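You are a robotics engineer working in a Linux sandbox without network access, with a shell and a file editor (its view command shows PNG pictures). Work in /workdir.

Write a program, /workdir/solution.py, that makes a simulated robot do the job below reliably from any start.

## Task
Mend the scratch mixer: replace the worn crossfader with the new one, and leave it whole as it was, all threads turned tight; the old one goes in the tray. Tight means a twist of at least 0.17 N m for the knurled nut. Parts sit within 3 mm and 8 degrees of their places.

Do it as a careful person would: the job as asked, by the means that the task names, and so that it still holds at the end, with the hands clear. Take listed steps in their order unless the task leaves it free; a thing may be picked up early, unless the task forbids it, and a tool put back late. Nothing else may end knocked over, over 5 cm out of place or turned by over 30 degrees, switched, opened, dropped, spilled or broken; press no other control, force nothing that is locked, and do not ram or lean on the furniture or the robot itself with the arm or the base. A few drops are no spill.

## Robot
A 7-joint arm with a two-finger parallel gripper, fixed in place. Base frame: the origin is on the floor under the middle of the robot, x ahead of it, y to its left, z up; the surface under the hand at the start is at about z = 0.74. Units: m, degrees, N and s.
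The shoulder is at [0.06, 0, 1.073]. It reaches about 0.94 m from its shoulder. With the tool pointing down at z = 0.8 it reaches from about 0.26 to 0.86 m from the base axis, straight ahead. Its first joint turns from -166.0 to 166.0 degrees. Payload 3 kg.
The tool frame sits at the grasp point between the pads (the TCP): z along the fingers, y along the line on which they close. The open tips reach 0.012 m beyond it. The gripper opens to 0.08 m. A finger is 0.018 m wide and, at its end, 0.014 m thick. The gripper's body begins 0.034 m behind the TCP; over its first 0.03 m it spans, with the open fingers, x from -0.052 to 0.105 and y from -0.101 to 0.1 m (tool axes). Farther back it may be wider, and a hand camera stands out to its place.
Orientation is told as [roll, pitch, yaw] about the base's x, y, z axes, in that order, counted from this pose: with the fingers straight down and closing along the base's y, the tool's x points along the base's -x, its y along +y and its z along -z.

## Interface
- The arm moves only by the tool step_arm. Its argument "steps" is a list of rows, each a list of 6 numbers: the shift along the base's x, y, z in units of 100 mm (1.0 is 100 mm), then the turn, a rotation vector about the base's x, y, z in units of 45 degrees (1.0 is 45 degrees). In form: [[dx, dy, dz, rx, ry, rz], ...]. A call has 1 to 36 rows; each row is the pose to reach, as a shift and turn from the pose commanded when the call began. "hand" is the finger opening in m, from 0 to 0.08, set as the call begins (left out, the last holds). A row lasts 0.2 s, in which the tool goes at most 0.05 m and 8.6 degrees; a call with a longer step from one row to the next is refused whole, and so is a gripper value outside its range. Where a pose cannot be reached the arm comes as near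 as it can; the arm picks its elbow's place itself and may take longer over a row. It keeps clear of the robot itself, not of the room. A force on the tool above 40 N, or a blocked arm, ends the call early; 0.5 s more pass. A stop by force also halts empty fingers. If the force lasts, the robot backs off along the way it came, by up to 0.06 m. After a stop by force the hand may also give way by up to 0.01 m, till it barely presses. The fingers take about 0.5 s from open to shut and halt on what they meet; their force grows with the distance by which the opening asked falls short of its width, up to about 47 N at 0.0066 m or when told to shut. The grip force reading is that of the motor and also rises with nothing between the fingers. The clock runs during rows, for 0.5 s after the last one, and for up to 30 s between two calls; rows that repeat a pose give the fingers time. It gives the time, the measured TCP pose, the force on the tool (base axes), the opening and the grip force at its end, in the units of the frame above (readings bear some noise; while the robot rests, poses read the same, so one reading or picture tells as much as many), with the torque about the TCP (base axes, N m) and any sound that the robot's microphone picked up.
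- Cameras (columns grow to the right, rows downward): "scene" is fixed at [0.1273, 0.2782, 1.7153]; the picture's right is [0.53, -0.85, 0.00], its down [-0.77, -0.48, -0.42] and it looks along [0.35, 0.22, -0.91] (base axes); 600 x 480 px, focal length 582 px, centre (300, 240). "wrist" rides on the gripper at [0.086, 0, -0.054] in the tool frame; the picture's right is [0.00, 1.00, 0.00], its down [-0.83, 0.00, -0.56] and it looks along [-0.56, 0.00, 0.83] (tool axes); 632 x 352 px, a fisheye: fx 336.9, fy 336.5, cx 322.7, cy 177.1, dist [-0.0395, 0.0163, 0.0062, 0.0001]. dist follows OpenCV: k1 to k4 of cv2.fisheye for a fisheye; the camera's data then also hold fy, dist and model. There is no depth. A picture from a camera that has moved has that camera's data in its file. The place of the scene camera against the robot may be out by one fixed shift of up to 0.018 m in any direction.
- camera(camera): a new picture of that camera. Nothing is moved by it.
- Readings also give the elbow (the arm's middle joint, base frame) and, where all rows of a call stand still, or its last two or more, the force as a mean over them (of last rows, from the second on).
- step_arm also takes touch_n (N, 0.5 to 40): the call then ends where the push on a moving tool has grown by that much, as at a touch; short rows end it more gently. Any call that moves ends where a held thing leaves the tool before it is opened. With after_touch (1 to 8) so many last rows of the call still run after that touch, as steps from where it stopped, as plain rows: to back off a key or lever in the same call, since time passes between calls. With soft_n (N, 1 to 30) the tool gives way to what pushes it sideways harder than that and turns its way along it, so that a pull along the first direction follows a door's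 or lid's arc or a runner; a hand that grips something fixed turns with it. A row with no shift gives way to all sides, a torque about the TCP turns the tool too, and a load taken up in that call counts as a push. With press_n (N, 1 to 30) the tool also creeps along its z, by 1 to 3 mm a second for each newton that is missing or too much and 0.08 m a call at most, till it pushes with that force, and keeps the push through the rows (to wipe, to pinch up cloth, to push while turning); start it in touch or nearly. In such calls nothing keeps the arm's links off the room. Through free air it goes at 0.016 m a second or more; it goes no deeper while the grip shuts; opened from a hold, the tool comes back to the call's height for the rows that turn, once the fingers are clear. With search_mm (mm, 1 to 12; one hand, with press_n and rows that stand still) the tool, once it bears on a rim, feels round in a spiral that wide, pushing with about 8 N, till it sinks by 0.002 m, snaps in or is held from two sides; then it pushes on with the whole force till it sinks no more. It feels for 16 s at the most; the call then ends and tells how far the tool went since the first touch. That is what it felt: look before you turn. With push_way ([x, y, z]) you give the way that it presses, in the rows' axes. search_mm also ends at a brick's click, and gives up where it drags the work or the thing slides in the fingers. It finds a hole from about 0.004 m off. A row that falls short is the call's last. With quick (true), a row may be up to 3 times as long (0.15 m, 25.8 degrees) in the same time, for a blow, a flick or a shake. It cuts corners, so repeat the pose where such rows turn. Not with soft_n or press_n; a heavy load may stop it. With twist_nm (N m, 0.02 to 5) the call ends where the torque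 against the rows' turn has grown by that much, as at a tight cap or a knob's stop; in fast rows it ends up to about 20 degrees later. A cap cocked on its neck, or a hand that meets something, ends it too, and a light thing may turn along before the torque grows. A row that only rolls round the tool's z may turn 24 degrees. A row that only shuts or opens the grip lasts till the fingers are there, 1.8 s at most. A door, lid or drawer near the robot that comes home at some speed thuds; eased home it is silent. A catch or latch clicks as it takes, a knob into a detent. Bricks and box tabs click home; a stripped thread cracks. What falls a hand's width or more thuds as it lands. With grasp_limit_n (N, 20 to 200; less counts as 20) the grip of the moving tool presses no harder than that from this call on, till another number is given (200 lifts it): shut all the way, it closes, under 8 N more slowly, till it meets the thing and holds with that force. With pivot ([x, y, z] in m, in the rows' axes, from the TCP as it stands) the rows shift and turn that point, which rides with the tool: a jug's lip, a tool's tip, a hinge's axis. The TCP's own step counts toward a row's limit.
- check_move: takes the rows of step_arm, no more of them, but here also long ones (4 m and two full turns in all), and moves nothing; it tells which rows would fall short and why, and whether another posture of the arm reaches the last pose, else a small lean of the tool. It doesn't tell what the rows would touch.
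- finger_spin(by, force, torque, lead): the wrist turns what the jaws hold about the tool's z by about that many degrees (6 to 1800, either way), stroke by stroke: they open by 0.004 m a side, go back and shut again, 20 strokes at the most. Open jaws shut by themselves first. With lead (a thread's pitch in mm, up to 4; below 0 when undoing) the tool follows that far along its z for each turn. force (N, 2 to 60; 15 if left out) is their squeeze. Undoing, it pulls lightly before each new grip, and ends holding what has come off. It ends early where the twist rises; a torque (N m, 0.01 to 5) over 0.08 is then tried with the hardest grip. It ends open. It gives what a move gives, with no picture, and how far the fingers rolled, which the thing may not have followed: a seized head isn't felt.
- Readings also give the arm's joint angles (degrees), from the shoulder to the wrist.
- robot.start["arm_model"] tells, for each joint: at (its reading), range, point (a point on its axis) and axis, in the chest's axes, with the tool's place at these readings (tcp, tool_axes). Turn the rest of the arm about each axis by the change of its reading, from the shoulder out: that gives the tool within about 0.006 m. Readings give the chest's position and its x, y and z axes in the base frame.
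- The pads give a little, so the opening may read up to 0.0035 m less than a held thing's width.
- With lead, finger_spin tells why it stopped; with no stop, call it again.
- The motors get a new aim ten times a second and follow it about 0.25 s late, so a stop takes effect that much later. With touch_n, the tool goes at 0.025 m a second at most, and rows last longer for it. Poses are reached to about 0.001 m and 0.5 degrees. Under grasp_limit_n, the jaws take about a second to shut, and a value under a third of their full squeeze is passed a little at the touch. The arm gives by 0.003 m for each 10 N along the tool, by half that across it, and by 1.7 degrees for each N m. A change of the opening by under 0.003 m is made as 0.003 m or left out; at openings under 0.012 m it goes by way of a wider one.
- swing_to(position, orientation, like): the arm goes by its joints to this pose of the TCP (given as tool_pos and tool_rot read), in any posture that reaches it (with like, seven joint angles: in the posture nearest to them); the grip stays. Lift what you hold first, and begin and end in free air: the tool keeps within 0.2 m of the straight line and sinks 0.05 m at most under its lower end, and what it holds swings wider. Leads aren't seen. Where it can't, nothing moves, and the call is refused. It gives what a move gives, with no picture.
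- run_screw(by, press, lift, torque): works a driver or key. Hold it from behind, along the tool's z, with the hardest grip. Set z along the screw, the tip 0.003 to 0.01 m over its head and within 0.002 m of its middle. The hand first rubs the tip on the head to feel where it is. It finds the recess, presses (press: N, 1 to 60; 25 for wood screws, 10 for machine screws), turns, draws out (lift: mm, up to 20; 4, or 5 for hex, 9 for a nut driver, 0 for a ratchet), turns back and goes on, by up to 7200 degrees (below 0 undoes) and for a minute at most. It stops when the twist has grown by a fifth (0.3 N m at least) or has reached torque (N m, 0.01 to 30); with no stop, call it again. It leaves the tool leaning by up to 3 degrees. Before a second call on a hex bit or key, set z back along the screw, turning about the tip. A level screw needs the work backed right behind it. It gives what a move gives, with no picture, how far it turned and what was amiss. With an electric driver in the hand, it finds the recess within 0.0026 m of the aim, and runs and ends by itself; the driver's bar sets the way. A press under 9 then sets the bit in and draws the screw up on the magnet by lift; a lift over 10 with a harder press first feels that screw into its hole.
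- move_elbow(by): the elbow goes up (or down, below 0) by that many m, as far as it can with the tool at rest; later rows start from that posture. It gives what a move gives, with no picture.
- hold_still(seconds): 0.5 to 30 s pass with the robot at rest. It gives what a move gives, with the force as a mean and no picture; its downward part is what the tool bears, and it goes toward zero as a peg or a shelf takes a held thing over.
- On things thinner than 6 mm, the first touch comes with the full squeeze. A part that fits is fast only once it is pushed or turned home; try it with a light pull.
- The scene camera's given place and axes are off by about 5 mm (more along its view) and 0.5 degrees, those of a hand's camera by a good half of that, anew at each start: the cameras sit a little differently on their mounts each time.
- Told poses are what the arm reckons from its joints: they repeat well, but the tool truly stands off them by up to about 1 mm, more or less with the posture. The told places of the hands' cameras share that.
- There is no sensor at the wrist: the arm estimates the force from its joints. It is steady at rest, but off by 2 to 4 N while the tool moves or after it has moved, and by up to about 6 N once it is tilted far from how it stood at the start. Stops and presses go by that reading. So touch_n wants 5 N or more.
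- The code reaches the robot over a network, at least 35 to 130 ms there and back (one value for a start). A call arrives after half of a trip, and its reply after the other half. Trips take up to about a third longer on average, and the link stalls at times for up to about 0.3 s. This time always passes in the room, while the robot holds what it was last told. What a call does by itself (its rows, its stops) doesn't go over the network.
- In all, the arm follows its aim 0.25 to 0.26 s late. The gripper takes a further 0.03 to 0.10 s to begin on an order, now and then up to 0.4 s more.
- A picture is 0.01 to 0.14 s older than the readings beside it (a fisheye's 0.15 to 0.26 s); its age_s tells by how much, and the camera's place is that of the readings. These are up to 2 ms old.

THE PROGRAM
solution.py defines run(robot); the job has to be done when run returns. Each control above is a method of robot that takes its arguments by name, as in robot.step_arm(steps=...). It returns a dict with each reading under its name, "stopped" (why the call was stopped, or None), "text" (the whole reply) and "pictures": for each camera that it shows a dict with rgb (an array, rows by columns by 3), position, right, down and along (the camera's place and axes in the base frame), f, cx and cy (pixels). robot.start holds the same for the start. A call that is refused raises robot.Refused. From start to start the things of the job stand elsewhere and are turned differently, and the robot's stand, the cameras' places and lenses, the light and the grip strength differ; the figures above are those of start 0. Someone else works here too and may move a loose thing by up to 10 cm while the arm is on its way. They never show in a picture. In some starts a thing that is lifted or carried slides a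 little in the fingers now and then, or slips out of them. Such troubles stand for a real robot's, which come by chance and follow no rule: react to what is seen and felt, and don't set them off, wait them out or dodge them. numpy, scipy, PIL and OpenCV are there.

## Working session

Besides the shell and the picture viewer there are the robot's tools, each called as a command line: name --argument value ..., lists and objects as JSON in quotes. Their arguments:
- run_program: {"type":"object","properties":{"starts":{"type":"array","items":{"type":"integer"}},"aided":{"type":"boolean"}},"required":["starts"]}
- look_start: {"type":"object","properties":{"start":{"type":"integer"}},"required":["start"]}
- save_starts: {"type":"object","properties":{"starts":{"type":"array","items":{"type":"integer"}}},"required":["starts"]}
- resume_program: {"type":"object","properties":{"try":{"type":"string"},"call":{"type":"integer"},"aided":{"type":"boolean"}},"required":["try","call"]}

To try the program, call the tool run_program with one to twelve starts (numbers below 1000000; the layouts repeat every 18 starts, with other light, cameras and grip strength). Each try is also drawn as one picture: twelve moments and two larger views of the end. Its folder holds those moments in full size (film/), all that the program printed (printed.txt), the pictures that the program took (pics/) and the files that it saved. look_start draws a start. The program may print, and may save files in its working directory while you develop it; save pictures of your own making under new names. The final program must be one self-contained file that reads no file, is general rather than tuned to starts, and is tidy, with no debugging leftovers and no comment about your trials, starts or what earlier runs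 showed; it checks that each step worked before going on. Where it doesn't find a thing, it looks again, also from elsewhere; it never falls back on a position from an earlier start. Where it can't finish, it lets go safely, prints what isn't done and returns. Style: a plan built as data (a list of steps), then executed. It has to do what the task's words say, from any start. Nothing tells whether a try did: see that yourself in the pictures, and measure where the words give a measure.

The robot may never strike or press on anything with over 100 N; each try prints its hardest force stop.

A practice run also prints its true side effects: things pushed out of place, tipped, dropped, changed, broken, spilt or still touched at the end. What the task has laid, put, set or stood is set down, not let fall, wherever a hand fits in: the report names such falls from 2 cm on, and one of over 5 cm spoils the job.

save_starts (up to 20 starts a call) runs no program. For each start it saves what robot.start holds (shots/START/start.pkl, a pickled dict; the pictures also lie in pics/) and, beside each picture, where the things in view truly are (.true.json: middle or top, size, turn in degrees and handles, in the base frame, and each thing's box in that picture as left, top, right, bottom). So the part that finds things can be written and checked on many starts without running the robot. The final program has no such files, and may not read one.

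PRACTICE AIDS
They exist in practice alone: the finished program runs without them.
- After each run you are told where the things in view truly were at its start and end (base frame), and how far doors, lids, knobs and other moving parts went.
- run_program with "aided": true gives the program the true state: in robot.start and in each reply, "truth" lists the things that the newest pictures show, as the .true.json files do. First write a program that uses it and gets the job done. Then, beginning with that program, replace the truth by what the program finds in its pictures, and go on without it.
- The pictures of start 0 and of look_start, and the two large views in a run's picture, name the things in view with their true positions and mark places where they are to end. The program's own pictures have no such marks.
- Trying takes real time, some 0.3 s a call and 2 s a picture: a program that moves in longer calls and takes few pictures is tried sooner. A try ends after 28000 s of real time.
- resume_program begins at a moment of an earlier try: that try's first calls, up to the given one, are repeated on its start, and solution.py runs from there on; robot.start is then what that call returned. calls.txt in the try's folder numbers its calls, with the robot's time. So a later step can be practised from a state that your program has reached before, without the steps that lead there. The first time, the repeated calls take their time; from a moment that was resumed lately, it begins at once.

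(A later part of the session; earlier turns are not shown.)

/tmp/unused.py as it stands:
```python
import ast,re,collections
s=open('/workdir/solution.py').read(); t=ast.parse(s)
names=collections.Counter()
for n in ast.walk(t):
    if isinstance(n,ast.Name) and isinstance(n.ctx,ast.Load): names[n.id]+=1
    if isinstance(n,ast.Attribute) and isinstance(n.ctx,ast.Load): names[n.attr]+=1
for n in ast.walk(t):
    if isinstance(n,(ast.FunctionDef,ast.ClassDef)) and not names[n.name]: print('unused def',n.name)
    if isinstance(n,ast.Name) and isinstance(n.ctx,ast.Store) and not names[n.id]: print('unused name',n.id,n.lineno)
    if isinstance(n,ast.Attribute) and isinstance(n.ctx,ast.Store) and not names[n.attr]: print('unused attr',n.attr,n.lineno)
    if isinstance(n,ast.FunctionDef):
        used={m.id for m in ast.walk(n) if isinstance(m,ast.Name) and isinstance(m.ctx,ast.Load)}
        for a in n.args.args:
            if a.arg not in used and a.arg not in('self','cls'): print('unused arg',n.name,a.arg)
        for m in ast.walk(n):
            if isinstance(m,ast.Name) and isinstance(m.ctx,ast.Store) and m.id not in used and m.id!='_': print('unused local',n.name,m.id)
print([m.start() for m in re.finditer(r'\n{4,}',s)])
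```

run_program --starts '[121,122,123,124,125,126,127,128,129]'

```text
start 121: the program ran to its end; ended at 954 s after 507 calls; force stops 0; side effects: none; picture: runs/064_start121/film.png
truly, at the start (base frame, m): scratch mixer middle [0.676, 0.358, 0.781], turned -84.0 degrees; fader cover middle [0.6, 0.35, 0.804], turned -84.0 degrees; fader cap middle [0.6, 0.35, 0.824], turned -84.0 degrees; new crossfader middle [0.68, 0.113, 0.751], turned 26.0 degrees; knurled nut middle [0.595, 0.401, 0.82], turned -84.0 degrees; knurled nut middle [0.605, 0.3, 0.82], turned -84.0 degrees; worn crossfader middle [0.6, 0.35, 0.805], turned -84.0 degrees; scrap tray top [0.64, 0.564, 0.744], turned -86.0 degrees; speaker driver middle [0.585, -0.06, 0.748], turned -90.0 degrees; grille cap middle [0.68, -0.06, 0.75], turned -90.0 degrees; felt ring middle [0.585, -0.14, 0.749], turned -90.0 degrees; scratch mixer channel two fader middle [0.709, 0.321, 0.801], slid to 0.036 (shut 0.0, open 0.045); spare part holder middle [0.756, 0.146, 0.747], turned -122.0 degrees; scratch mixer channel two gain knob middle [0.764, 0.303, 0.803], turned to 0.0 degrees (shut -140.0, open 140.0); ear pad middle [0.775, -0.065, 0.749], turned -90.0 degrees; scratch mixer channel one fader middle [0.701, 0.401, 0.801], slid to 0.036 (shut 0.0, open 0.045)
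truly, at the end (base frame, m): scratch mixer middle [0.675, 0.356, 0.781], turned -83.0 degrees; fader cover middle [0.6, 0.347, 0.804], turned 97.0 degrees; fader cap middle [0.599, 0.347, 0.823], turned -83.0 degrees; new crossfader middle [0.599, 0.347, 0.805], turned -83.0 degrees; knurled nut middle [0.593, 0.398, 0.82], turned -177.0 degrees; knurled nut middle [0.605, 0.297, 0.82], turned -85.0 degrees; worn crossfader middle [0.639, 0.543, 0.755], turned -119.0 degrees; scrap tray top [0.64, 0.564, 0.744], turned -87.0 degrees
truly, parts that move: scratch mixer channel two fader slides from 0 (shut) to 45 (open) mm: 36 at the start, 36 to 36 on the way, 36 at the end; scratch mixer channel two gain knob turns from -140 (shut) to 140 (open) degrees: 0 at the start, 0 to 0 on the way, -0 at the end; scratch mixer channel one fader slides from 0 (shut) to 45 (open) mm: 36 at the start, 36 to 36 on the way, 36 at the end; scratch mixer channel one gain knob turns from -140 (shut) to 140 (open) degrees: 0 at the start, 0 to 0 on the way, -0 at the end
undo the right nut: the right nut slipped out of the fingers
put the worn fader in the tray: the worn fader slipped out of the fingers
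put the cover back: the cover slipped out of the fingers
put the cover back: the cover slipped out of the fingers
put the cover back: the cover has slid in the fingers
Done: the new fader is in, the mixer is whole and the worn fader is in the tray.
t=954 calls=507 cpu=88

start 122: the program ran to its end; ended at 759 s after 417 calls; force stops 0; side effects: none; picture: runs/064_start122/film.png
truly, at the start (base frame, m): scratch mixer middle [0.631, 0.406, 0.781], turned -82.0 degrees; fader cover middle [0.556, 0.396, 0.804], turned -82.0 degrees; fader cap middle [0.556, 0.396, 0.824], turned -82.0 degrees; new crossfader middle [0.635, 0.124, 0.751], turned 91.0 degrees; knurled nut middle [0.549, 0.446, 0.82], turned -82.0 degrees; knurled nut middle [0.563, 0.345, 0.82], turned -82.0 degrees; worn crossfader middle [0.556, 0.396, 0.805], turned -82.0 degrees; scrap tray top [0.548, 0.631, 0.744], turned -94.0 degrees; scratch mixer channel two fader middle [0.666, 0.371, 0.801], slid to 0.036 (shut 0.0, open 0.045); scratch mixer channel one fader middle [0.655, 0.45, 0.801], slid to 0.036 (shut 0.0, open 0.045); spare part holder middle [0.585, 0.21, 0.747], turned -90.0 degrees; scratch mixer channel two gain knob middle [0.721, 0.354, 0.803], turned to 0.0 degrees (shut -140.0, open 140.0); scratch mixer channel one gain knob middle [0.703, 0.481, 0.803], turned to 0.0 degrees (shut -140.0, open 140.0); tray middle [0.548, 0.631, 0.752], turned -94.0 degrees
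truly, at the end (base frame, m): scratch mixer middle [0.627, 0.406, 0.781], turned -83.0 degrees; fader cover middle [0.551, 0.396, 0.804], turned -83.0 degrees; fader cap middle [0.551, 0.396, 0.823], turned -83.0 degrees; new crossfader middle [0.551, 0.396, 0.805], turned -83.0 degrees; knurled nut middle [0.545, 0.447, 0.82], turned -133.0 degrees; knurled nut middle [0.558, 0.346, 0.82], turned -52.0 degrees; worn crossfader middle [0.562, 0.599, 0.755], turned -137.0 degrees; scrap tray top [0.549, 0.632, 0.744], turned -94.0 degrees; spare part holder middle [0.585, 0.21, 0.747], turned -90.0 degrees
truly, parts that move: scratch mixer channel two fader slides from 0 (shut) to 45 (open) mm: 36 at the start, 36 to 36 on the way, 36 at the end; scratch mixer channel one fader slides from 0 (shut) to 45 (open) mm: 36 at the start, 36 to 36 on the way, 36 at the end; scratch mixer channel two gain knob turns from -140 (shut) to 140 (open) degrees: 0 at the start, 0 to 0 on the way, -0 at the end; scratch mixer channel one gain knob turns from -140 (shut) to 140 (open) degrees: 0 at the start, 0 to 0 on the way, -0 at the end
undo the right nut: the right nut slipped out of the fingers
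undo the left nut: the left nut slipped out of the fingers
lift off the cover: the cover slipped out of the fingers
Done: the new fader is in, the mixer is whole and the worn fader is in the tray.
t=759 calls=417 cpu=64

start 123: the program ran to its end; ended at 1033 s after 515 calls; force stops 0; side effects: none; picture: runs/064_start123/film.png
truly, at the start (base frame, m): scratch mixer middle [0.613, 0.358, 0.781], turned -102.0 degrees; fader cover middle [0.538, 0.374, 0.804], turned -102.0 degrees; fader cap middle [0.538, 0.374, 0.824], turned -102.0 degrees; new crossfader middle [0.619, 0.056, 0.751], turned -115.0 degrees; knurled nut middle [0.549, 0.424, 0.82], turned -102.0 degrees; knurled nut middle [0.527, 0.325, 0.82], turned -102.0 degrees; worn crossfader middle [0.538, 0.374, 0.805], turned -102.0 degrees; scrap tray top [0.671, 0.56, 0.744], turned -93.0 degrees
truly, at the end (base frame, m): scratch mixer middle [0.608, 0.357, 0.781], turned -101.0 degrees; fader cover middle [0.533, 0.371, 0.804], turned -101.0 degrees; fader cap middle [0.534, 0.372, 0.823], turned -101.0 degrees; new crossfader middle [0.534, 0.372, 0.805], turned -101.0 degrees; knurled nut middle [0.544, 0.422, 0.82], turned 178.0 degrees; knurled nut middle [0.523, 0.322, 0.82], turned -170.0 degrees; worn crossfader middle [0.673, 0.552, 0.764], turned 45.0 degrees; scrap tray top [0.671, 0.56, 0.744], turned -93.0 degrees; scratch mixer channel two fader middle [0.629, 0.312, 0.801], slid to 0.036 (shut 0.0, open 0.045)
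truly, parts that move: scratch mixer channel one fader slides from 0 (shut) to 45 (open) mm: 36 at the start, 36 to 36 on the way, 36 at the end; scratch mixer channel two fader slides from 0 (shut) to 45 (open) mm: 36 at the start, 36 to 36 on the way, 36 at the end; scratch mixer channel one gain knob turns from -140 (shut) to 140 (open) degrees: 0 at the start, 0 to 0 on the way, -0 at the end; scratch mixer channel two gain knob turns from -140 (shut) to 140 (open) degrees: 0 at the start, 0 to 0 on the way, -0 at the end
undo the right nut: the right nut slipped out of the fingers
undo the right nut: the right nut is held fast
undo the right nut: the right nut slipped out of the fingers
undo the right nut: the right nut is held fast
do the left nut up tight: the left nut slipped out of the fingers
Done: the new fader is in, the mixer is whole and the worn fader is in the tray.
t=1033 calls=515 cpu=61

start 124: the program ran to its end; ended at 764 s after 422 calls; force stops 0; side effects: none; picture: runs/064_start124/film.png
truly, at the start (base frame, m): scratch mixer middle [0.531, 0.298, 0.781], turned -89.0 degrees; fader cover middle [0.455, 0.298, 0.804], turned -89.0 degrees; fader cap middle [0.455, 0.298, 0.824], turned -89.0 degrees; new crossfader middle [0.49, 0.023, 0.751], turned 180.0 degrees; knurled nut middle [0.455, 0.348, 0.82], turned -89.0 degrees; knurled nut middle [0.456, 0.247, 0.82], turned -89.0 degrees; worn crossfader middle [0.455, 0.298, 0.805], turned -89.0 degrees; scrap tray top [0.48, 0.522, 0.744], turned -90.0 degrees; scratch mixer channel one fader middle [0.56, 0.339, 0.801], slid to 0.036 (shut 0.0, open 0.045); scratch mixer channel two fader middle [0.561, 0.259, 0.801], slid to 0.036 (shut 0.0, open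 0.045); scratch mixer channel one gain knob middle [0.612, 0.363, 0.803], turned to 0.0 degrees (shut -140.0, open 140.0); scratch mixer channel two gain knob middle [0.614, 0.235, 0.803], turned to 0.0 degrees (shut -140.0, open 140.0); tray middle [0.48, 0.522, 0.752], turned -90.0 degrees; spare part holder middle [0.585, 0.11, 0.747], turned -90.0 degrees
truly, at the end (base frame, m): scratch mixer middle [0.528, 0.296, 0.781], turned -89.0 degrees; fader cover middle [0.453, 0.295, 0.804], turned -89.0 degrees; fader cap middle [0.452, 0.295, 0.824], turned -90.0 degrees; new crossfader middle [0.452, 0.295, 0.805], turned -89.0 degrees; knurled nut middle [0.451, 0.346, 0.82], turned -143.0 degrees; knurled nut middle [0.454, 0.244, 0.82], turned -142.0 degrees; worn crossfader middle [0.483, 0.513, 0.764], turned -135.0 degrees; scrap tray top [0.48, 0.522, 0.744], turned -90.0 degrees; scratch mixer channel two fader middle [0.559, 0.257, 0.801], slid to 0.036 (shut 0.0, open 0.045); scratch mixer channel one fader middle [0.557, 0.337, 0.801], slid to 0.036 (shut 0.0, open 0.045); scratch mixer channel two gain knob middle [0.612, 0.234, 0.803], turned to 0.0 degrees (shut -140.0, open 140.0); scratch mixer channel one gain knob middle [0.609, 0.362, 0.803], turned to 0.0 degrees (shut -140.0, open 140.0); spare part holder middle [0.585, 0.11, 0.747], turned -90.0 degrees
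truly, parts that move: scratch mixer channel one fader slides from 0 (shut) to 45 (open) mm: 36 at the start, 36 to 36 on the way, 36 at the end; scratch mixer channel two fader slides from 0 (shut) to 45 (open) mm: 36 at the start, 36 to 36 on the way, 36 at the end; scratch mixer channel one gain knob turns from -140 (shut) to 140 (open) degrees: 0 at the start, 0 to 0 on the way, 0 at the end; scratch mixer channel two gain knob turns from -140 (shut) to 140 (open) degrees: 0 at the start, 0 to 0 on the way, 0 at the end
undo the right nut: the right nut slipped out of the fingers
lift off the cover: the cover slipped out of the fingers
lift off the cover: the cover slipped out of the fingers
lift off the cover: the cover slipped out of the fingers
Done: the new fader is in, the mixer is whole and the worn fader is in the tray.
t=764 calls=422 cpu=61

start 125: the program ran to its end; ended at 822 s after 452 calls; force stops 0; side effects: none; picture: runs/064_start125/film.png
truly, at the start (base frame, m): scratch mixer middle [0.491, 0.415, 0.781], turned -101.0 degrees; fader cover middle [0.416, 0.429, 0.804], turned -101.0 degrees; fader cap middle [0.416, 0.429, 0.824], turned -101.0 degrees; new crossfader middle [0.602, 0.229, 0.751], turned 63.0 degrees; knurled nut middle [0.426, 0.479, 0.82], turned -101.0 degrees; knurled nut middle [0.407, 0.379, 0.82], turned -101.0 degrees; worn crossfader middle [0.416, 0.429, 0.805], turned -101.0 degrees; scrap tray top [0.483, 0.625, 0.744], turned -102.0 degrees; speaker driver middle [0.485, -0.01, 0.748], turned -90.0 degrees; spare part holder middle [0.535, 0.21, 0.747], turned -90.0 degrees; grille cap middle [0.58, -0.01, 0.75], turned -90.0 degrees; felt ring middle [0.485, -0.09, 0.749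], turned -90.0 degrees; scratch mixer channel two gain knob middle [0.56, 0.337, 0.803], turned to 0.0 degrees (shut -140.0, open 140.0); scratch mixer channel two fader middle [0.513, 0.371, 0.801], slid to 0.036 (shut 0.0, open 0.045)
truly, at the end (base frame, m): scratch mixer middle [0.488, 0.414, 0.781], turned -101.0 degrees; fader cover middle [0.413, 0.428, 0.804], turned -101.0 degrees; fader cap middle [0.413, 0.428, 0.823], turned -101.0 degrees; new crossfader middle [0.413, 0.428, 0.805], turned -101.0 degrees; knurled nut middle [0.423, 0.478, 0.82], turned 179.0 degrees; knurled nut middle [0.404, 0.378, 0.82], turned -137.0 degrees; worn crossfader middle [0.479, 0.607, 0.764], turned -60.0 degrees; scrap tray top [0.482, 0.626, 0.744], turned -102.0 degrees; scratch mixer channel two fader middle [0.509, 0.369, 0.801], slid to 0.036 (shut 0.0, open 0.045); scratch mixer channel two gain knob middle [0.557, 0.336, 0.803], turned to 0.0 degrees (shut -140.0, open 140.0); scratch mixer channel one fader middle [0.524, 0.447, 0.801], slid to 0.036 (shut 0.0, open 0.045); spare part holder middle [0.535, 0.21, 0.747], turned -90.0 degrees
truly, parts that move: scratch mixer channel two gain knob turns from -140 (shut) to 140 (open) degrees: 0 at the start, 0 to 0 on the way, 0 at the end; scratch mixer channel two fader slides from 0 (shut) to 45 (open) mm: 36 at the start, 36 to 36 on the way, 36 at the end; scratch mixer channel one fader slides from 0 (shut) to 45 (open) mm: 36 at the start, 36 to 36 on the way, 36 at the end; scratch mixer channel one gain knob turns from -140 (shut) to 140 (open) degrees: 0 at the start, 0 to 0 on the way, 0 at the end
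untwist 105 [113.5, 1.0, -99.3, 156.2, 2.1, 24.1, -44.7]
put the cover back: the cover slipped out of the fingers
put the cover back: the cover slipped out of the fingers
push the cap on: the cap slipped out of the fingers
push the cap on: the cap slipped out of the fingers
Done: the new fader is in, the mixer is whole and the worn fader is in the tray.
t=822 calls=452 cpu=72

start 126: the program ran to its end; ended at 833 s after 439 calls; force stops 0; side effects: none; picture: runs/064_start126/film.png
truly, at the start (base frame, m): scratch mixer middle [0.443, 0.406, 0.781], turned -101.0 degrees; fader cover middle [0.369, 0.42, 0.804], turned -101.0 degrees; fader cap middle [0.369, 0.42, 0.824], turned -101.0 degrees; new crossfader middle [0.658, 0.228, 0.751], turned 13.0 degrees; knurled nut middle [0.378, 0.47, 0.82], turned -101.0 degrees; knurled nut middle [0.359, 0.37, 0.82], turned -101.0 degrees; worn crossfader middle [0.369, 0.42, 0.805], turned -101.0 degrees; scrap tray top [0.471, 0.618, 0.744], turned -100.0 degrees; scratch mixer channel two fader middle [0.465, 0.361, 0.801], slid to 0.036 (shut 0.0, open 0.045); scratch mixer channel one fader middle [0.48, 0.44, 0.801], slid to 0.036 (shut 0.0, open 0.045); scratch mixer channel two gain knob middle [0.512, 0.328, 0.803], turned to 0.0 degrees (shut -140.0, open 140.0); scratch mixer channel one gain knob middle [0.536, 0.454, 0.803], turned to 0.0 degrees (shut -140.0, open 140.0); spare part holder middle [0.485, 0.21, 0.747], turned -90.0 degrees
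truly, at the end (base frame, m): scratch mixer middle [0.441, 0.406, 0.781], turned -102.0 degrees; fader cover middle [0.367, 0.422, 0.804], turned -102.0 degrees; fader cap middle [0.366, 0.422, 0.823], turned -103.0 degrees; new crossfader middle [0.367, 0.422, 0.805], turned -102.0 degrees; knurled nut middle [0.377, 0.472, 0.82], turned -180.0 degrees; knurled nut middle [0.356, 0.372, 0.82], turned -167.0 degrees; worn crossfader middle [0.463, 0.596, 0.759], turned -60.0 degrees; scrap tray top [0.472, 0.619, 0.744], turned -100.0 degrees; scratch mixer channel two fader middle [0.461, 0.361, 0.801], slid to 0.036 (shut 0.0, open 0.045); scratch mixer channel two gain knob middle [0.508, 0.327, 0.803], turned to -0.0 degrees (shut -140.0, open 140.0); scratch mixer channel one fader middle [0.478, 0.439, 0.801], slid to 0.036 (shut 0.0, open 0.045); spare part holder middle [0.485, 0.21, 0.747], turned -90.0 degrees; scratch mixer channel one gain knob middle [0.534, 0.452, 0.803], turned to -0.0 degrees (shut -140.0, open 140.0)
truly, parts that move: scratch mixer channel two fader slides from 0 (shut) to 45 (open) mm: 36 at the start, 36 to 36 on the way, 36 at the end; scratch mixer channel one fader slides from 0 (shut) to 45 (open) mm: 36 at the start, 36 to 36 on the way, 36 at the end; scratch mixer channel two gain knob turns from -140 (shut) to 140 (open) degrees: 0 at the start, 0 to 0 on the way, -0 at the end; scratch mixer channel one gain knob turns from -140 (shut) to 140 (open) degrees: 0 at the start, 0 to 0 on the way, -0 at the end
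undo the left nut: the left nut slipped out of the fingers
lift off the cover: the cover slipped out of the fingers
lift off the cover: the cover slipped out of the fingers
lift off the cover: the cover slipped out of the fingers
Done: the new fader is in, the mixer is whole and the worn fader is in the tray.
t=833 calls=439 cpu=70

start 127: the program ran to its end; ended at 778 s after 445 calls; force stops 0; side effects: none; picture: runs/064_start127/film.png
truly, at the start (base frame, m): scratch mixer middle [0.652, 0.472, 0.781], turned -85.0 degrees; fader cover middle [0.576, 0.466, 0.804], turned -85.0 degrees; fader cap middle [0.576, 0.466, 0.824], turned -85.0 degrees; new crossfader middle [0.725, 0.285, 0.751], turned -24.0 degrees; knurled nut middle [0.572, 0.517, 0.82], turned -85.0 degrees; knurled nut middle [0.581, 0.415, 0.82], turned -85.0 degrees; worn crossfader middle [0.576, 0.466, 0.805], turned -85.0 degrees; scrap tray top [0.52, 0.67, 0.744], turned -83.0 degrees; speaker driver middle [0.535, 0.04, 0.748], turned -90.0 degrees; felt ring middle [0.535, -0.04, 0.749], turned -90.0 degrees; grille cap middle [0.63, 0.04, 0.75], turned -90.0 degrees; spare part holder middle [0.585, 0.26, 0.747], turned -90.0 degrees; ear cup middle [0.655, -0.091, 0.753], turned -90.0 degrees; ear pad middle [0.725, 0.035, 0.749], turned -90.0 degrees; end cap middle [0.464, -0.28, 0.76], turned -90.0 degrees; foam grip middle [0.52, -0.28, 0.76], turned -177.0 degrees
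truly, at the end (base frame, m): scratch mixer middle [0.648, 0.471, 0.781], turned -86.0 degrees; fader cover middle [0.572, 0.466, 0.804], turned -85.0 degrees; fader cap middle [0.572, 0.466, 0.823], turned -85.0 degrees; new crossfader middle [0.572, 0.466, 0.805], turned -86.0 degrees; knurled nut middle [0.568, 0.516, 0.82], turned -153.0 degrees; knurled nut middle [0.576, 0.415, 0.82], turned -107.0 degrees; worn crossfader middle [0.524, 0.648, 0.755], turned -120.0 degrees; scrap tray top [0.52, 0.67, 0.744], turned -83.0 degrees; spare part holder middle [0.585, 0.26, 0.747], turned -90.0 degrees
truly, parts that move: scratch mixer channel one fader slides from 0 (shut) to 45 (open) mm: 36 at the start, 36 to 36 on the way, 36 at the end; scratch mixer channel two fader slides from 0 (shut) to 45 (open) mm: 36 at the start, 36 to 36 on the way, 36 at the end; scratch mixer channel one gain knob turns from -140 (shut) to 140 (open) degrees: 0 at the start, 0 to 0 on the way, -0 at the end; scratch mixer channel two gain knob turns from -140 (shut) to 140 (open) degrees: 0 at the start, 0 to 0 on the way, -0 at the end
lift off the cover: the cover slipped out of the fingers
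put the worn fader in the tray: the worn fader slipped out of the fingers
put the worn fader in the tray: the worn fader slipped out of the fingers
put the worn fader in the tray: the worn fader slipped out of the fingers
Done: the new fader is in, the mixer is whole and the worn fader is in the tray.
t=778 calls=445 cpu=70

start 128: the program ran to its end; ended at 821 s after 451 calls; force stops 0; side effects: none; picture: runs/064_start128/film.png
truly, at the start (base frame, m): scratch mixer middle [0.687, 0.442, 0.781], turned -96.0 degrees; fader cover middle [0.612, 0.451, 0.804], turned -96.0 degrees; fader cap middle [0.612, 0.451, 0.824], turned -96.0 degrees; new crossfader middle [0.465, 0.373, 0.751], turned 172.0 degrees; knurled nut middle [0.617, 0.501, 0.82], turned -96.0 degrees; knurled nut middle [0.606, 0.4, 0.82], turned -96.0 degrees; worn crossfader middle [0.612, 0.451, 0.805], turned -96.0 degrees; scrap tray top [0.578, 0.636, 0.744], turned -96.0 degrees; felt ring middle [0.535, -0.04, 0.749], turned -90.0 degrees; speaker driver middle [0.535, 0.04, 0.748], turned -90.0 degrees; grille cap middle [0.63, 0.04, 0.75], turned -90.0 degrees; ear cup middle [0.655, -0.091, 0.753], turned -90.0 degrees; ear pad middle [0.725, 0.035, 0.749], turned -90.0 degrees; handle stem middle [0.576, -0.278, 0.757], turned -25.0 degrees; foam grip middle [0.52, -0.28, 0.76], turned -177.0 degrees; end cap middle [0.464, -0.28, 0.76], turned -90.0 degrees
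truly, at the end (base frame, m): scratch mixer middle [0.685, 0.443, 0.781], turned -97.0 degrees; fader cover middle [0.61, 0.453, 0.804], turned -96.0 degrees; fader cap middle [0.61, 0.453, 0.824], turned -96.0 degrees; new crossfader middle [0.61, 0.453, 0.805], turned -97.0 degrees; knurled nut middle [0.616, 0.503, 0.82], turned -66.0 degrees; knurled nut middle [0.604, 0.402, 0.82], turned -147.0 degrees; worn crossfader middle [0.581, 0.626, 0.755], turned -135.0 degrees; scrap tray top [0.578, 0.636, 0.744], turned -96.0 degrees; spare part holder middle [0.585, 0.26, 0.747], turned -90.0 degrees; speaker driver middle [0.535, 0.04, 0.748], turned -90.0 degrees
truly, parts that move: scratch mixer channel one fader slides from 0 (shut) to 45 (open) mm: 36 at the start, 36 to 36 on the way, 36 at the end; scratch mixer channel two fader slides from 0 (shut) to 45 (open) mm: 36 at the start, 36 to 36 on the way, 36 at the end; scratch mixer channel one gain knob turns from -140 (shut) to 140 (open) degrees: 0 at the start, 0 to 0 on the way, -0 at the end; scratch mixer channel two gain knob turns from -140 (shut) to 140 (open) degrees: 0 at the start, 0 to 0 on the way, -0 at the end
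untwist 20 [61.6, -5.7, -69.3, 117.9, -6.3, 64.2, -136.3]
undo the right nut: the right nut slipped out of the fingers
undo the left nut: the left nut slipped out of the fingers
lift off the cover: the cover slipped out of the fingers
put the worn fader in the tray: the worn fader slipped out of the fingers
Done: the new fader is in, the mixer is whole and the worn fader is in the tray.
t=821 calls=451 cpu=69

start 129: the program ran to its end; ended at 771 s after 434 calls; force stops 0; side effects: none; picture: runs/064_start129/film.png
truly, at the start (base frame, m): scratch mixer middle [0.68, 0.472, 0.781], turned -88.0 degrees; fader cover middle [0.604, 0.47, 0.804], turned -88.0 degrees; fader cap middle [0.604, 0.47, 0.824], turned -88.0 degrees; new crossfader middle [0.472, 0.348, 0.751], turned -81.0 degrees; knurled nut middle [0.602, 0.52, 0.82], turned -88.0 degrees; knurled nut middle [0.605, 0.419, 0.82], turned -88.0 degrees; worn crossfader middle [0.604, 0.47, 0.805], turned -88.0 degrees; scrap tray top [0.542, 0.658, 0.744], turned -88.0 degrees; spare part holder middle [0.585, 0.26, 0.747], turned -90.0 degrees; scratch mixer channel two fader middle [0.71, 0.433, 0.801], slid to 0.036 (shut 0.0, open 0.045); speaker driver middle [0.535, 0.04, 0.748], turned -90.0 degrees
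truly, at the end (base frame, m): scratch mixer middle [0.678, 0.472, 0.781], turned -89.0 degrees; fader cover middle [0.602, 0.472, 0.804], turned -89.0 degrees; fader cap middle [0.602, 0.471, 0.824], turned -89.0 degrees; new crossfader middle [0.602, 0.471, 0.805], turned -89.0 degrees; knurled nut middle [0.601, 0.522, 0.82], turned -151.0 degrees; knurled nut middle [0.603, 0.42, 0.82], turned -69.0 degrees; worn crossfader middle [0.543, 0.648, 0.764], turned -135.0 degrees; scrap tray top [0.542, 0.658, 0.744], turned -88.0 degrees; spare part holder middle [0.585, 0.26, 0.747], turned -90.0 degrees
truly, parts that move: scratch mixer channel two fader slides from 0 (shut) to 45 (open) mm: 36 at the start, 36 to 36 on the way, 36 at the end; scratch mixer channel one fader slides from 0 (shut) to 45 (open) mm: 36 at the start, 36 to 36 on the way, 36 at the end; scratch mixer channel one gain knob turns from -140 (shut) to 140 (open) degrees: 0 at the start, 0 to 0 on the way, -0 at the end; scratch mixer channel two gain knob turns from -140 (shut) to 140 (open) degrees: 0 at the start, 0 to 0 on the way, -0 at the end
pull off the cap: the cap slipped out of the fingers
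pull off the cap: the cap slipped out of the fingers
undo the right nut: the right nut slipped out of the fingers
lift off the cover: the cover slipped out of the fingers
Done: the new fader is in, the mixer is whole and the worn fader is in the tray.
t=771 calls=434 cpu=68
```

```bash
cd /workdir; awk '/===== undo the right nut/{f=1} /===== stand the new/{f=0} f' runs/064_start123/log.txt | grep -v " view \|'hand': 0.033\|'hand': 0.016\|chose" | sed 's/J [-0-9 ]*//' | cut -c1-170 | head -48
```

```text
[ 44   73.7] ===== undo the right nut
[ 45   76.1]    x7 {'hand': 0.08} [526.8, 324.6, 869.3] [0.1, 0.0, 78.1] F [-0.2, 0.7, 1.3] gap 80.0 
[ 46   76.1] mixer 0.66 (537.5 374.7 740.0 yaw -102.1 tilt 0.0) 
[ 46   76.1] standoff right nut 0.2 [0.77, 0.77, 0.77] 
[ 47   77.3]    x2 {'hand': 0.045} [527.1, 324.1, 864.0] [0.1, 0.0, 78.1] F [-0.3, 1.4, 0.8] gap 45.1 
[ 48   80.2]    x12 {'touch_n': 7} [526.9, 324.6, 828.8] [0.1, 0.0, 78.1] F [-1.0, 0.0, 0.6] gap 45.1 
[ 49   81.8]    x1 {'hand': 0} [527.0, 324.5, 828.8] [0.1, 0.0, 78.1] F [-1.3, -0.4, 0.8] gap 23.7 
[ 71  150.2]    x1 {'hand': 0} [527.0, 325.1, 834.5] [-0.2, -0.1, 76.7] F [0.0, 1.0, 1.3] gap 24.2 
[ 72  151.4]    x3 {'touch_n': 11} [526.9, 324.8, 841.7] [-0.2, -0.1, 76.7] F [-1.3, 1.1, 1.1] gap 24.2 
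[ 72  151.4] >>>>> DROP right nut (527.0 325.1 825.9 yaw -103.3 tilt 0.2)
[ 73  152.7]    x1 {'hand': 0.044} [527.1, 325.0, 844.4] [-0.2, -0.1, 76.7] F [-0.9, 0.8, 0.9] gap 44.2 
[ 73  152.7] !!!!! SETBACK the right nut slipped out of the fingers
[ 74  153.9]    x3  [527.2, 324.7, 865.4] [-0.2, -0.1, 76.7] F [0.2, 1.1, 0.5] gap 44.2 
[ 75  154.8]    x2 {'hand': 0.08} [527.5, 324.5, 869.2] [0.5, 0.1, 77.7] F [-0.4, 0.6, 0.2] gap 80.0 
[ 76  154.8] mixer 0.63 (537.1 374.4 740.0 yaw -102.0 tilt 0.0) 
[ 76  154.8] standoff right nut 5.2 [0.71, 0.71, 0.71] 
[ 77  156.0]    x2 {'hand': 0.08} [525.7, 324.3, 868.9] [-0.2, -0.1, 77.7] F [-0.2, 0.6, 0.5] gap 80.0 
[ 78  156.0] mixer 0.55 (537.3 374.6 740.0 yaw -102.1 tilt 0.0) 
[ 78  156.0] standoff right nut 5.1 [0.74, 0.74, 0.74] 
[ 79  157.1]    x2 {'hand': 0.045} [526.5, 325.2, 869.2] [-0.2, -0.1, 78.2] F [-0.3, 0.6, 1.4] gap 45.1 
[ 80  160.1]    x12 {'touch_n': 7} [526.7, 324.9, 834.6] [-0.2, -0.1, 78.2] F [-1.6, 0.5, 1.3] gap 45.1 
[ 81  161.8]    x1 {'hand': 0} [527.1, 324.6, 834.6] [0.0, 0.3, 77.8] F [-1.1, 0.8, 1.3] gap 23.9 
[103  227.9]    x1 {'hand': 0} [526.8, 324.6, 834.2] [0.5, 0.1, 76.7] F [0.5, 0.3, 0.5] gap 24.2 
[104  229.1]    x7 {'touch_n': 11} [526.8, 324.6, 834.1] [0.5, 0.1, 76.8] F [1.0, 0.2, 1.2] gap 24.2 stopped in row 3: TOUCH
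[105  229.9]    x1  [526.8, 324.6, 834.1] [0.5, 0.1, 76.8] F [-0.1, -0.5, 1.3] gap 24.2 
[106  230.9]    x1 {'hand': 0.045} [526.8, 324.6, 834.1] [0.5, 0.1, 76.8] F [0.1, -0.4, 1.0] gap 45.1 
[106  230.9] !!!!! SETBACK the right nut is held fast
[107  231.8]    x1 {'hand': 0.0611} [526.8, 324.6, 834.1] [0.5, 0.1, 76.8] F [0.1, -0.4, 1.1] gap 61.2 
[108  233.2]    x4  [526.5, 324.4, 865.2] [0.5, 0.1, 76.8] F [-0.3, -0.5, 0.5] gap 61.2 
[109  234.1]    x2 {'hand': 0.08} [526.4, 324.6, 869.5] [0.5, 0.1, 77.8] F [0.1, -0.9, 0.0] gap 80.0 
[110  234.1] mixer 0.56 (536.1 374.0 740.0 yaw -101.7 tilt 0.0) 
[110  234.1] standoff right nut 5.2 [0.73, 0.73, 0.73] 
[111  235.3]    x2 {'hand': 0.045} [525.8, 323.8, 869.3] [-0.2, 0.0, 78.3] F [-0.1, 0.0, 0.0] gap 45.1 
[112  238.3]    x12 {'touch_n': 7} [525.8, 324.1, 833.8] [-0.2, 0.0, 78.3] F [0.2, -0.2, 0.3] gap 45.1 
[113  240.0]    x1 {'hand': 0} [526.2, 323.9, 834.0] [-0.2, 0.0, 78.3] F [0.4, -0.7, 0.3] gap 24.2 
[135  305.9]    x1 {'hand': 0} [525.7, 323.8, 834.0] [0.0, -0.1, 76.7] F [1.0, 0.3, -0.7] gap 24.2 
[136  307.5]    x5 {'touch_n': 11} [525.8, 323.7, 847.1] [0.0, -0.2, 76.7] F [-0.5, -0.1, -0.3] gap 24.2 
[136  307.5] >>>>> DROP right nut (525.8 323.8 831.3 yaw -103.3 tilt 0.2)
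[137  308.3]    x1 {'hand': 0.044} [525.7, 323.7, 849.1] [0.0, -0.2, 76.7] F [-0.9, 0.5, -0.3] gap 44.2 
[137  308.3] !!!!! SETBACK the right nut slipped out of the fingers
[138  309.4]    x3  [525.4, 323.6, 864.9] [0.0, -0.2, 76.7] F [0.5, -0.8, 0.0] gap 44.2 
[139  310.4]    x2 {'hand': 0.08} [525.6, 323.5, 868.9] [0.2, 0.3, 78.2] F [0.7, -1.0, -0.1] gap 80.0 
[140  310.4] mixer 0.63 (535.0 372.8 740.0 yaw -101.4 tilt 0.0) 
[140  310.4] standoff right nut 5.2 [0.72, 0.72, 0.72] 
[141  311.5]    x2 {'hand': 0.08} [525.0, 322.9, 869.0] [-0.1, -0.2, 78.7] F [0.1, -0.8, 0.0] gap 80.0 
[142  311.5] mixer 0.58 (534.9 372.6 740.0 yaw -101.4 tilt 0.0) 
[142  311.5] standoff right nut 5.1 [0.71, 0.71, 0.71] 
[143  312.6]    x2 {'hand': 0.045} [524.9, 322.9, 868.9] [0.0, -0.1, 78.7] F [0.0, -0.8, 0.0] gap 45.1 
```

```bash
cd /workdir && cat build.sh && ./build.sh final && wc -l solution.py && awk 'length>100' solution.py | head; python3 /tmp/unused.py; diff -r src old/src_064 && echo same
```

```text
#!/bin/bash
cd /workdir
if [ "$1" = final ]; then cat src/[a-z]_*.py > solution.py; else cat src/[a-z]_*.py dev/hook.py $1 > solution.py; fi
python3 -c "import ast;ast.parse(open('solution.py').read())" && wc -l solution.py
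1767 solution.py
1767 solution.py
unused def run
unused def __init__
unused def __init__
unused def __init__
unused def __init__
unused def __init__
unused def __init__
unused name _ 567
unused name _ 1562
unused name _ 524
unused name _ 1259
unused name _ 1279
unused name _ 1396
unused name _ 345
unused name _ 586
unused name _ 661
unused name _ 840
unused name _ 840
unused name _ 1164
unused name _ 1214
unused name _ 1343
unused name _ 1535
unused name _ 558
unused name _ 840
unused name _ 1282
unused name _ 1313
unused name _ 1488
unused name _ 1288
unused name _ 1765
[]
same
```

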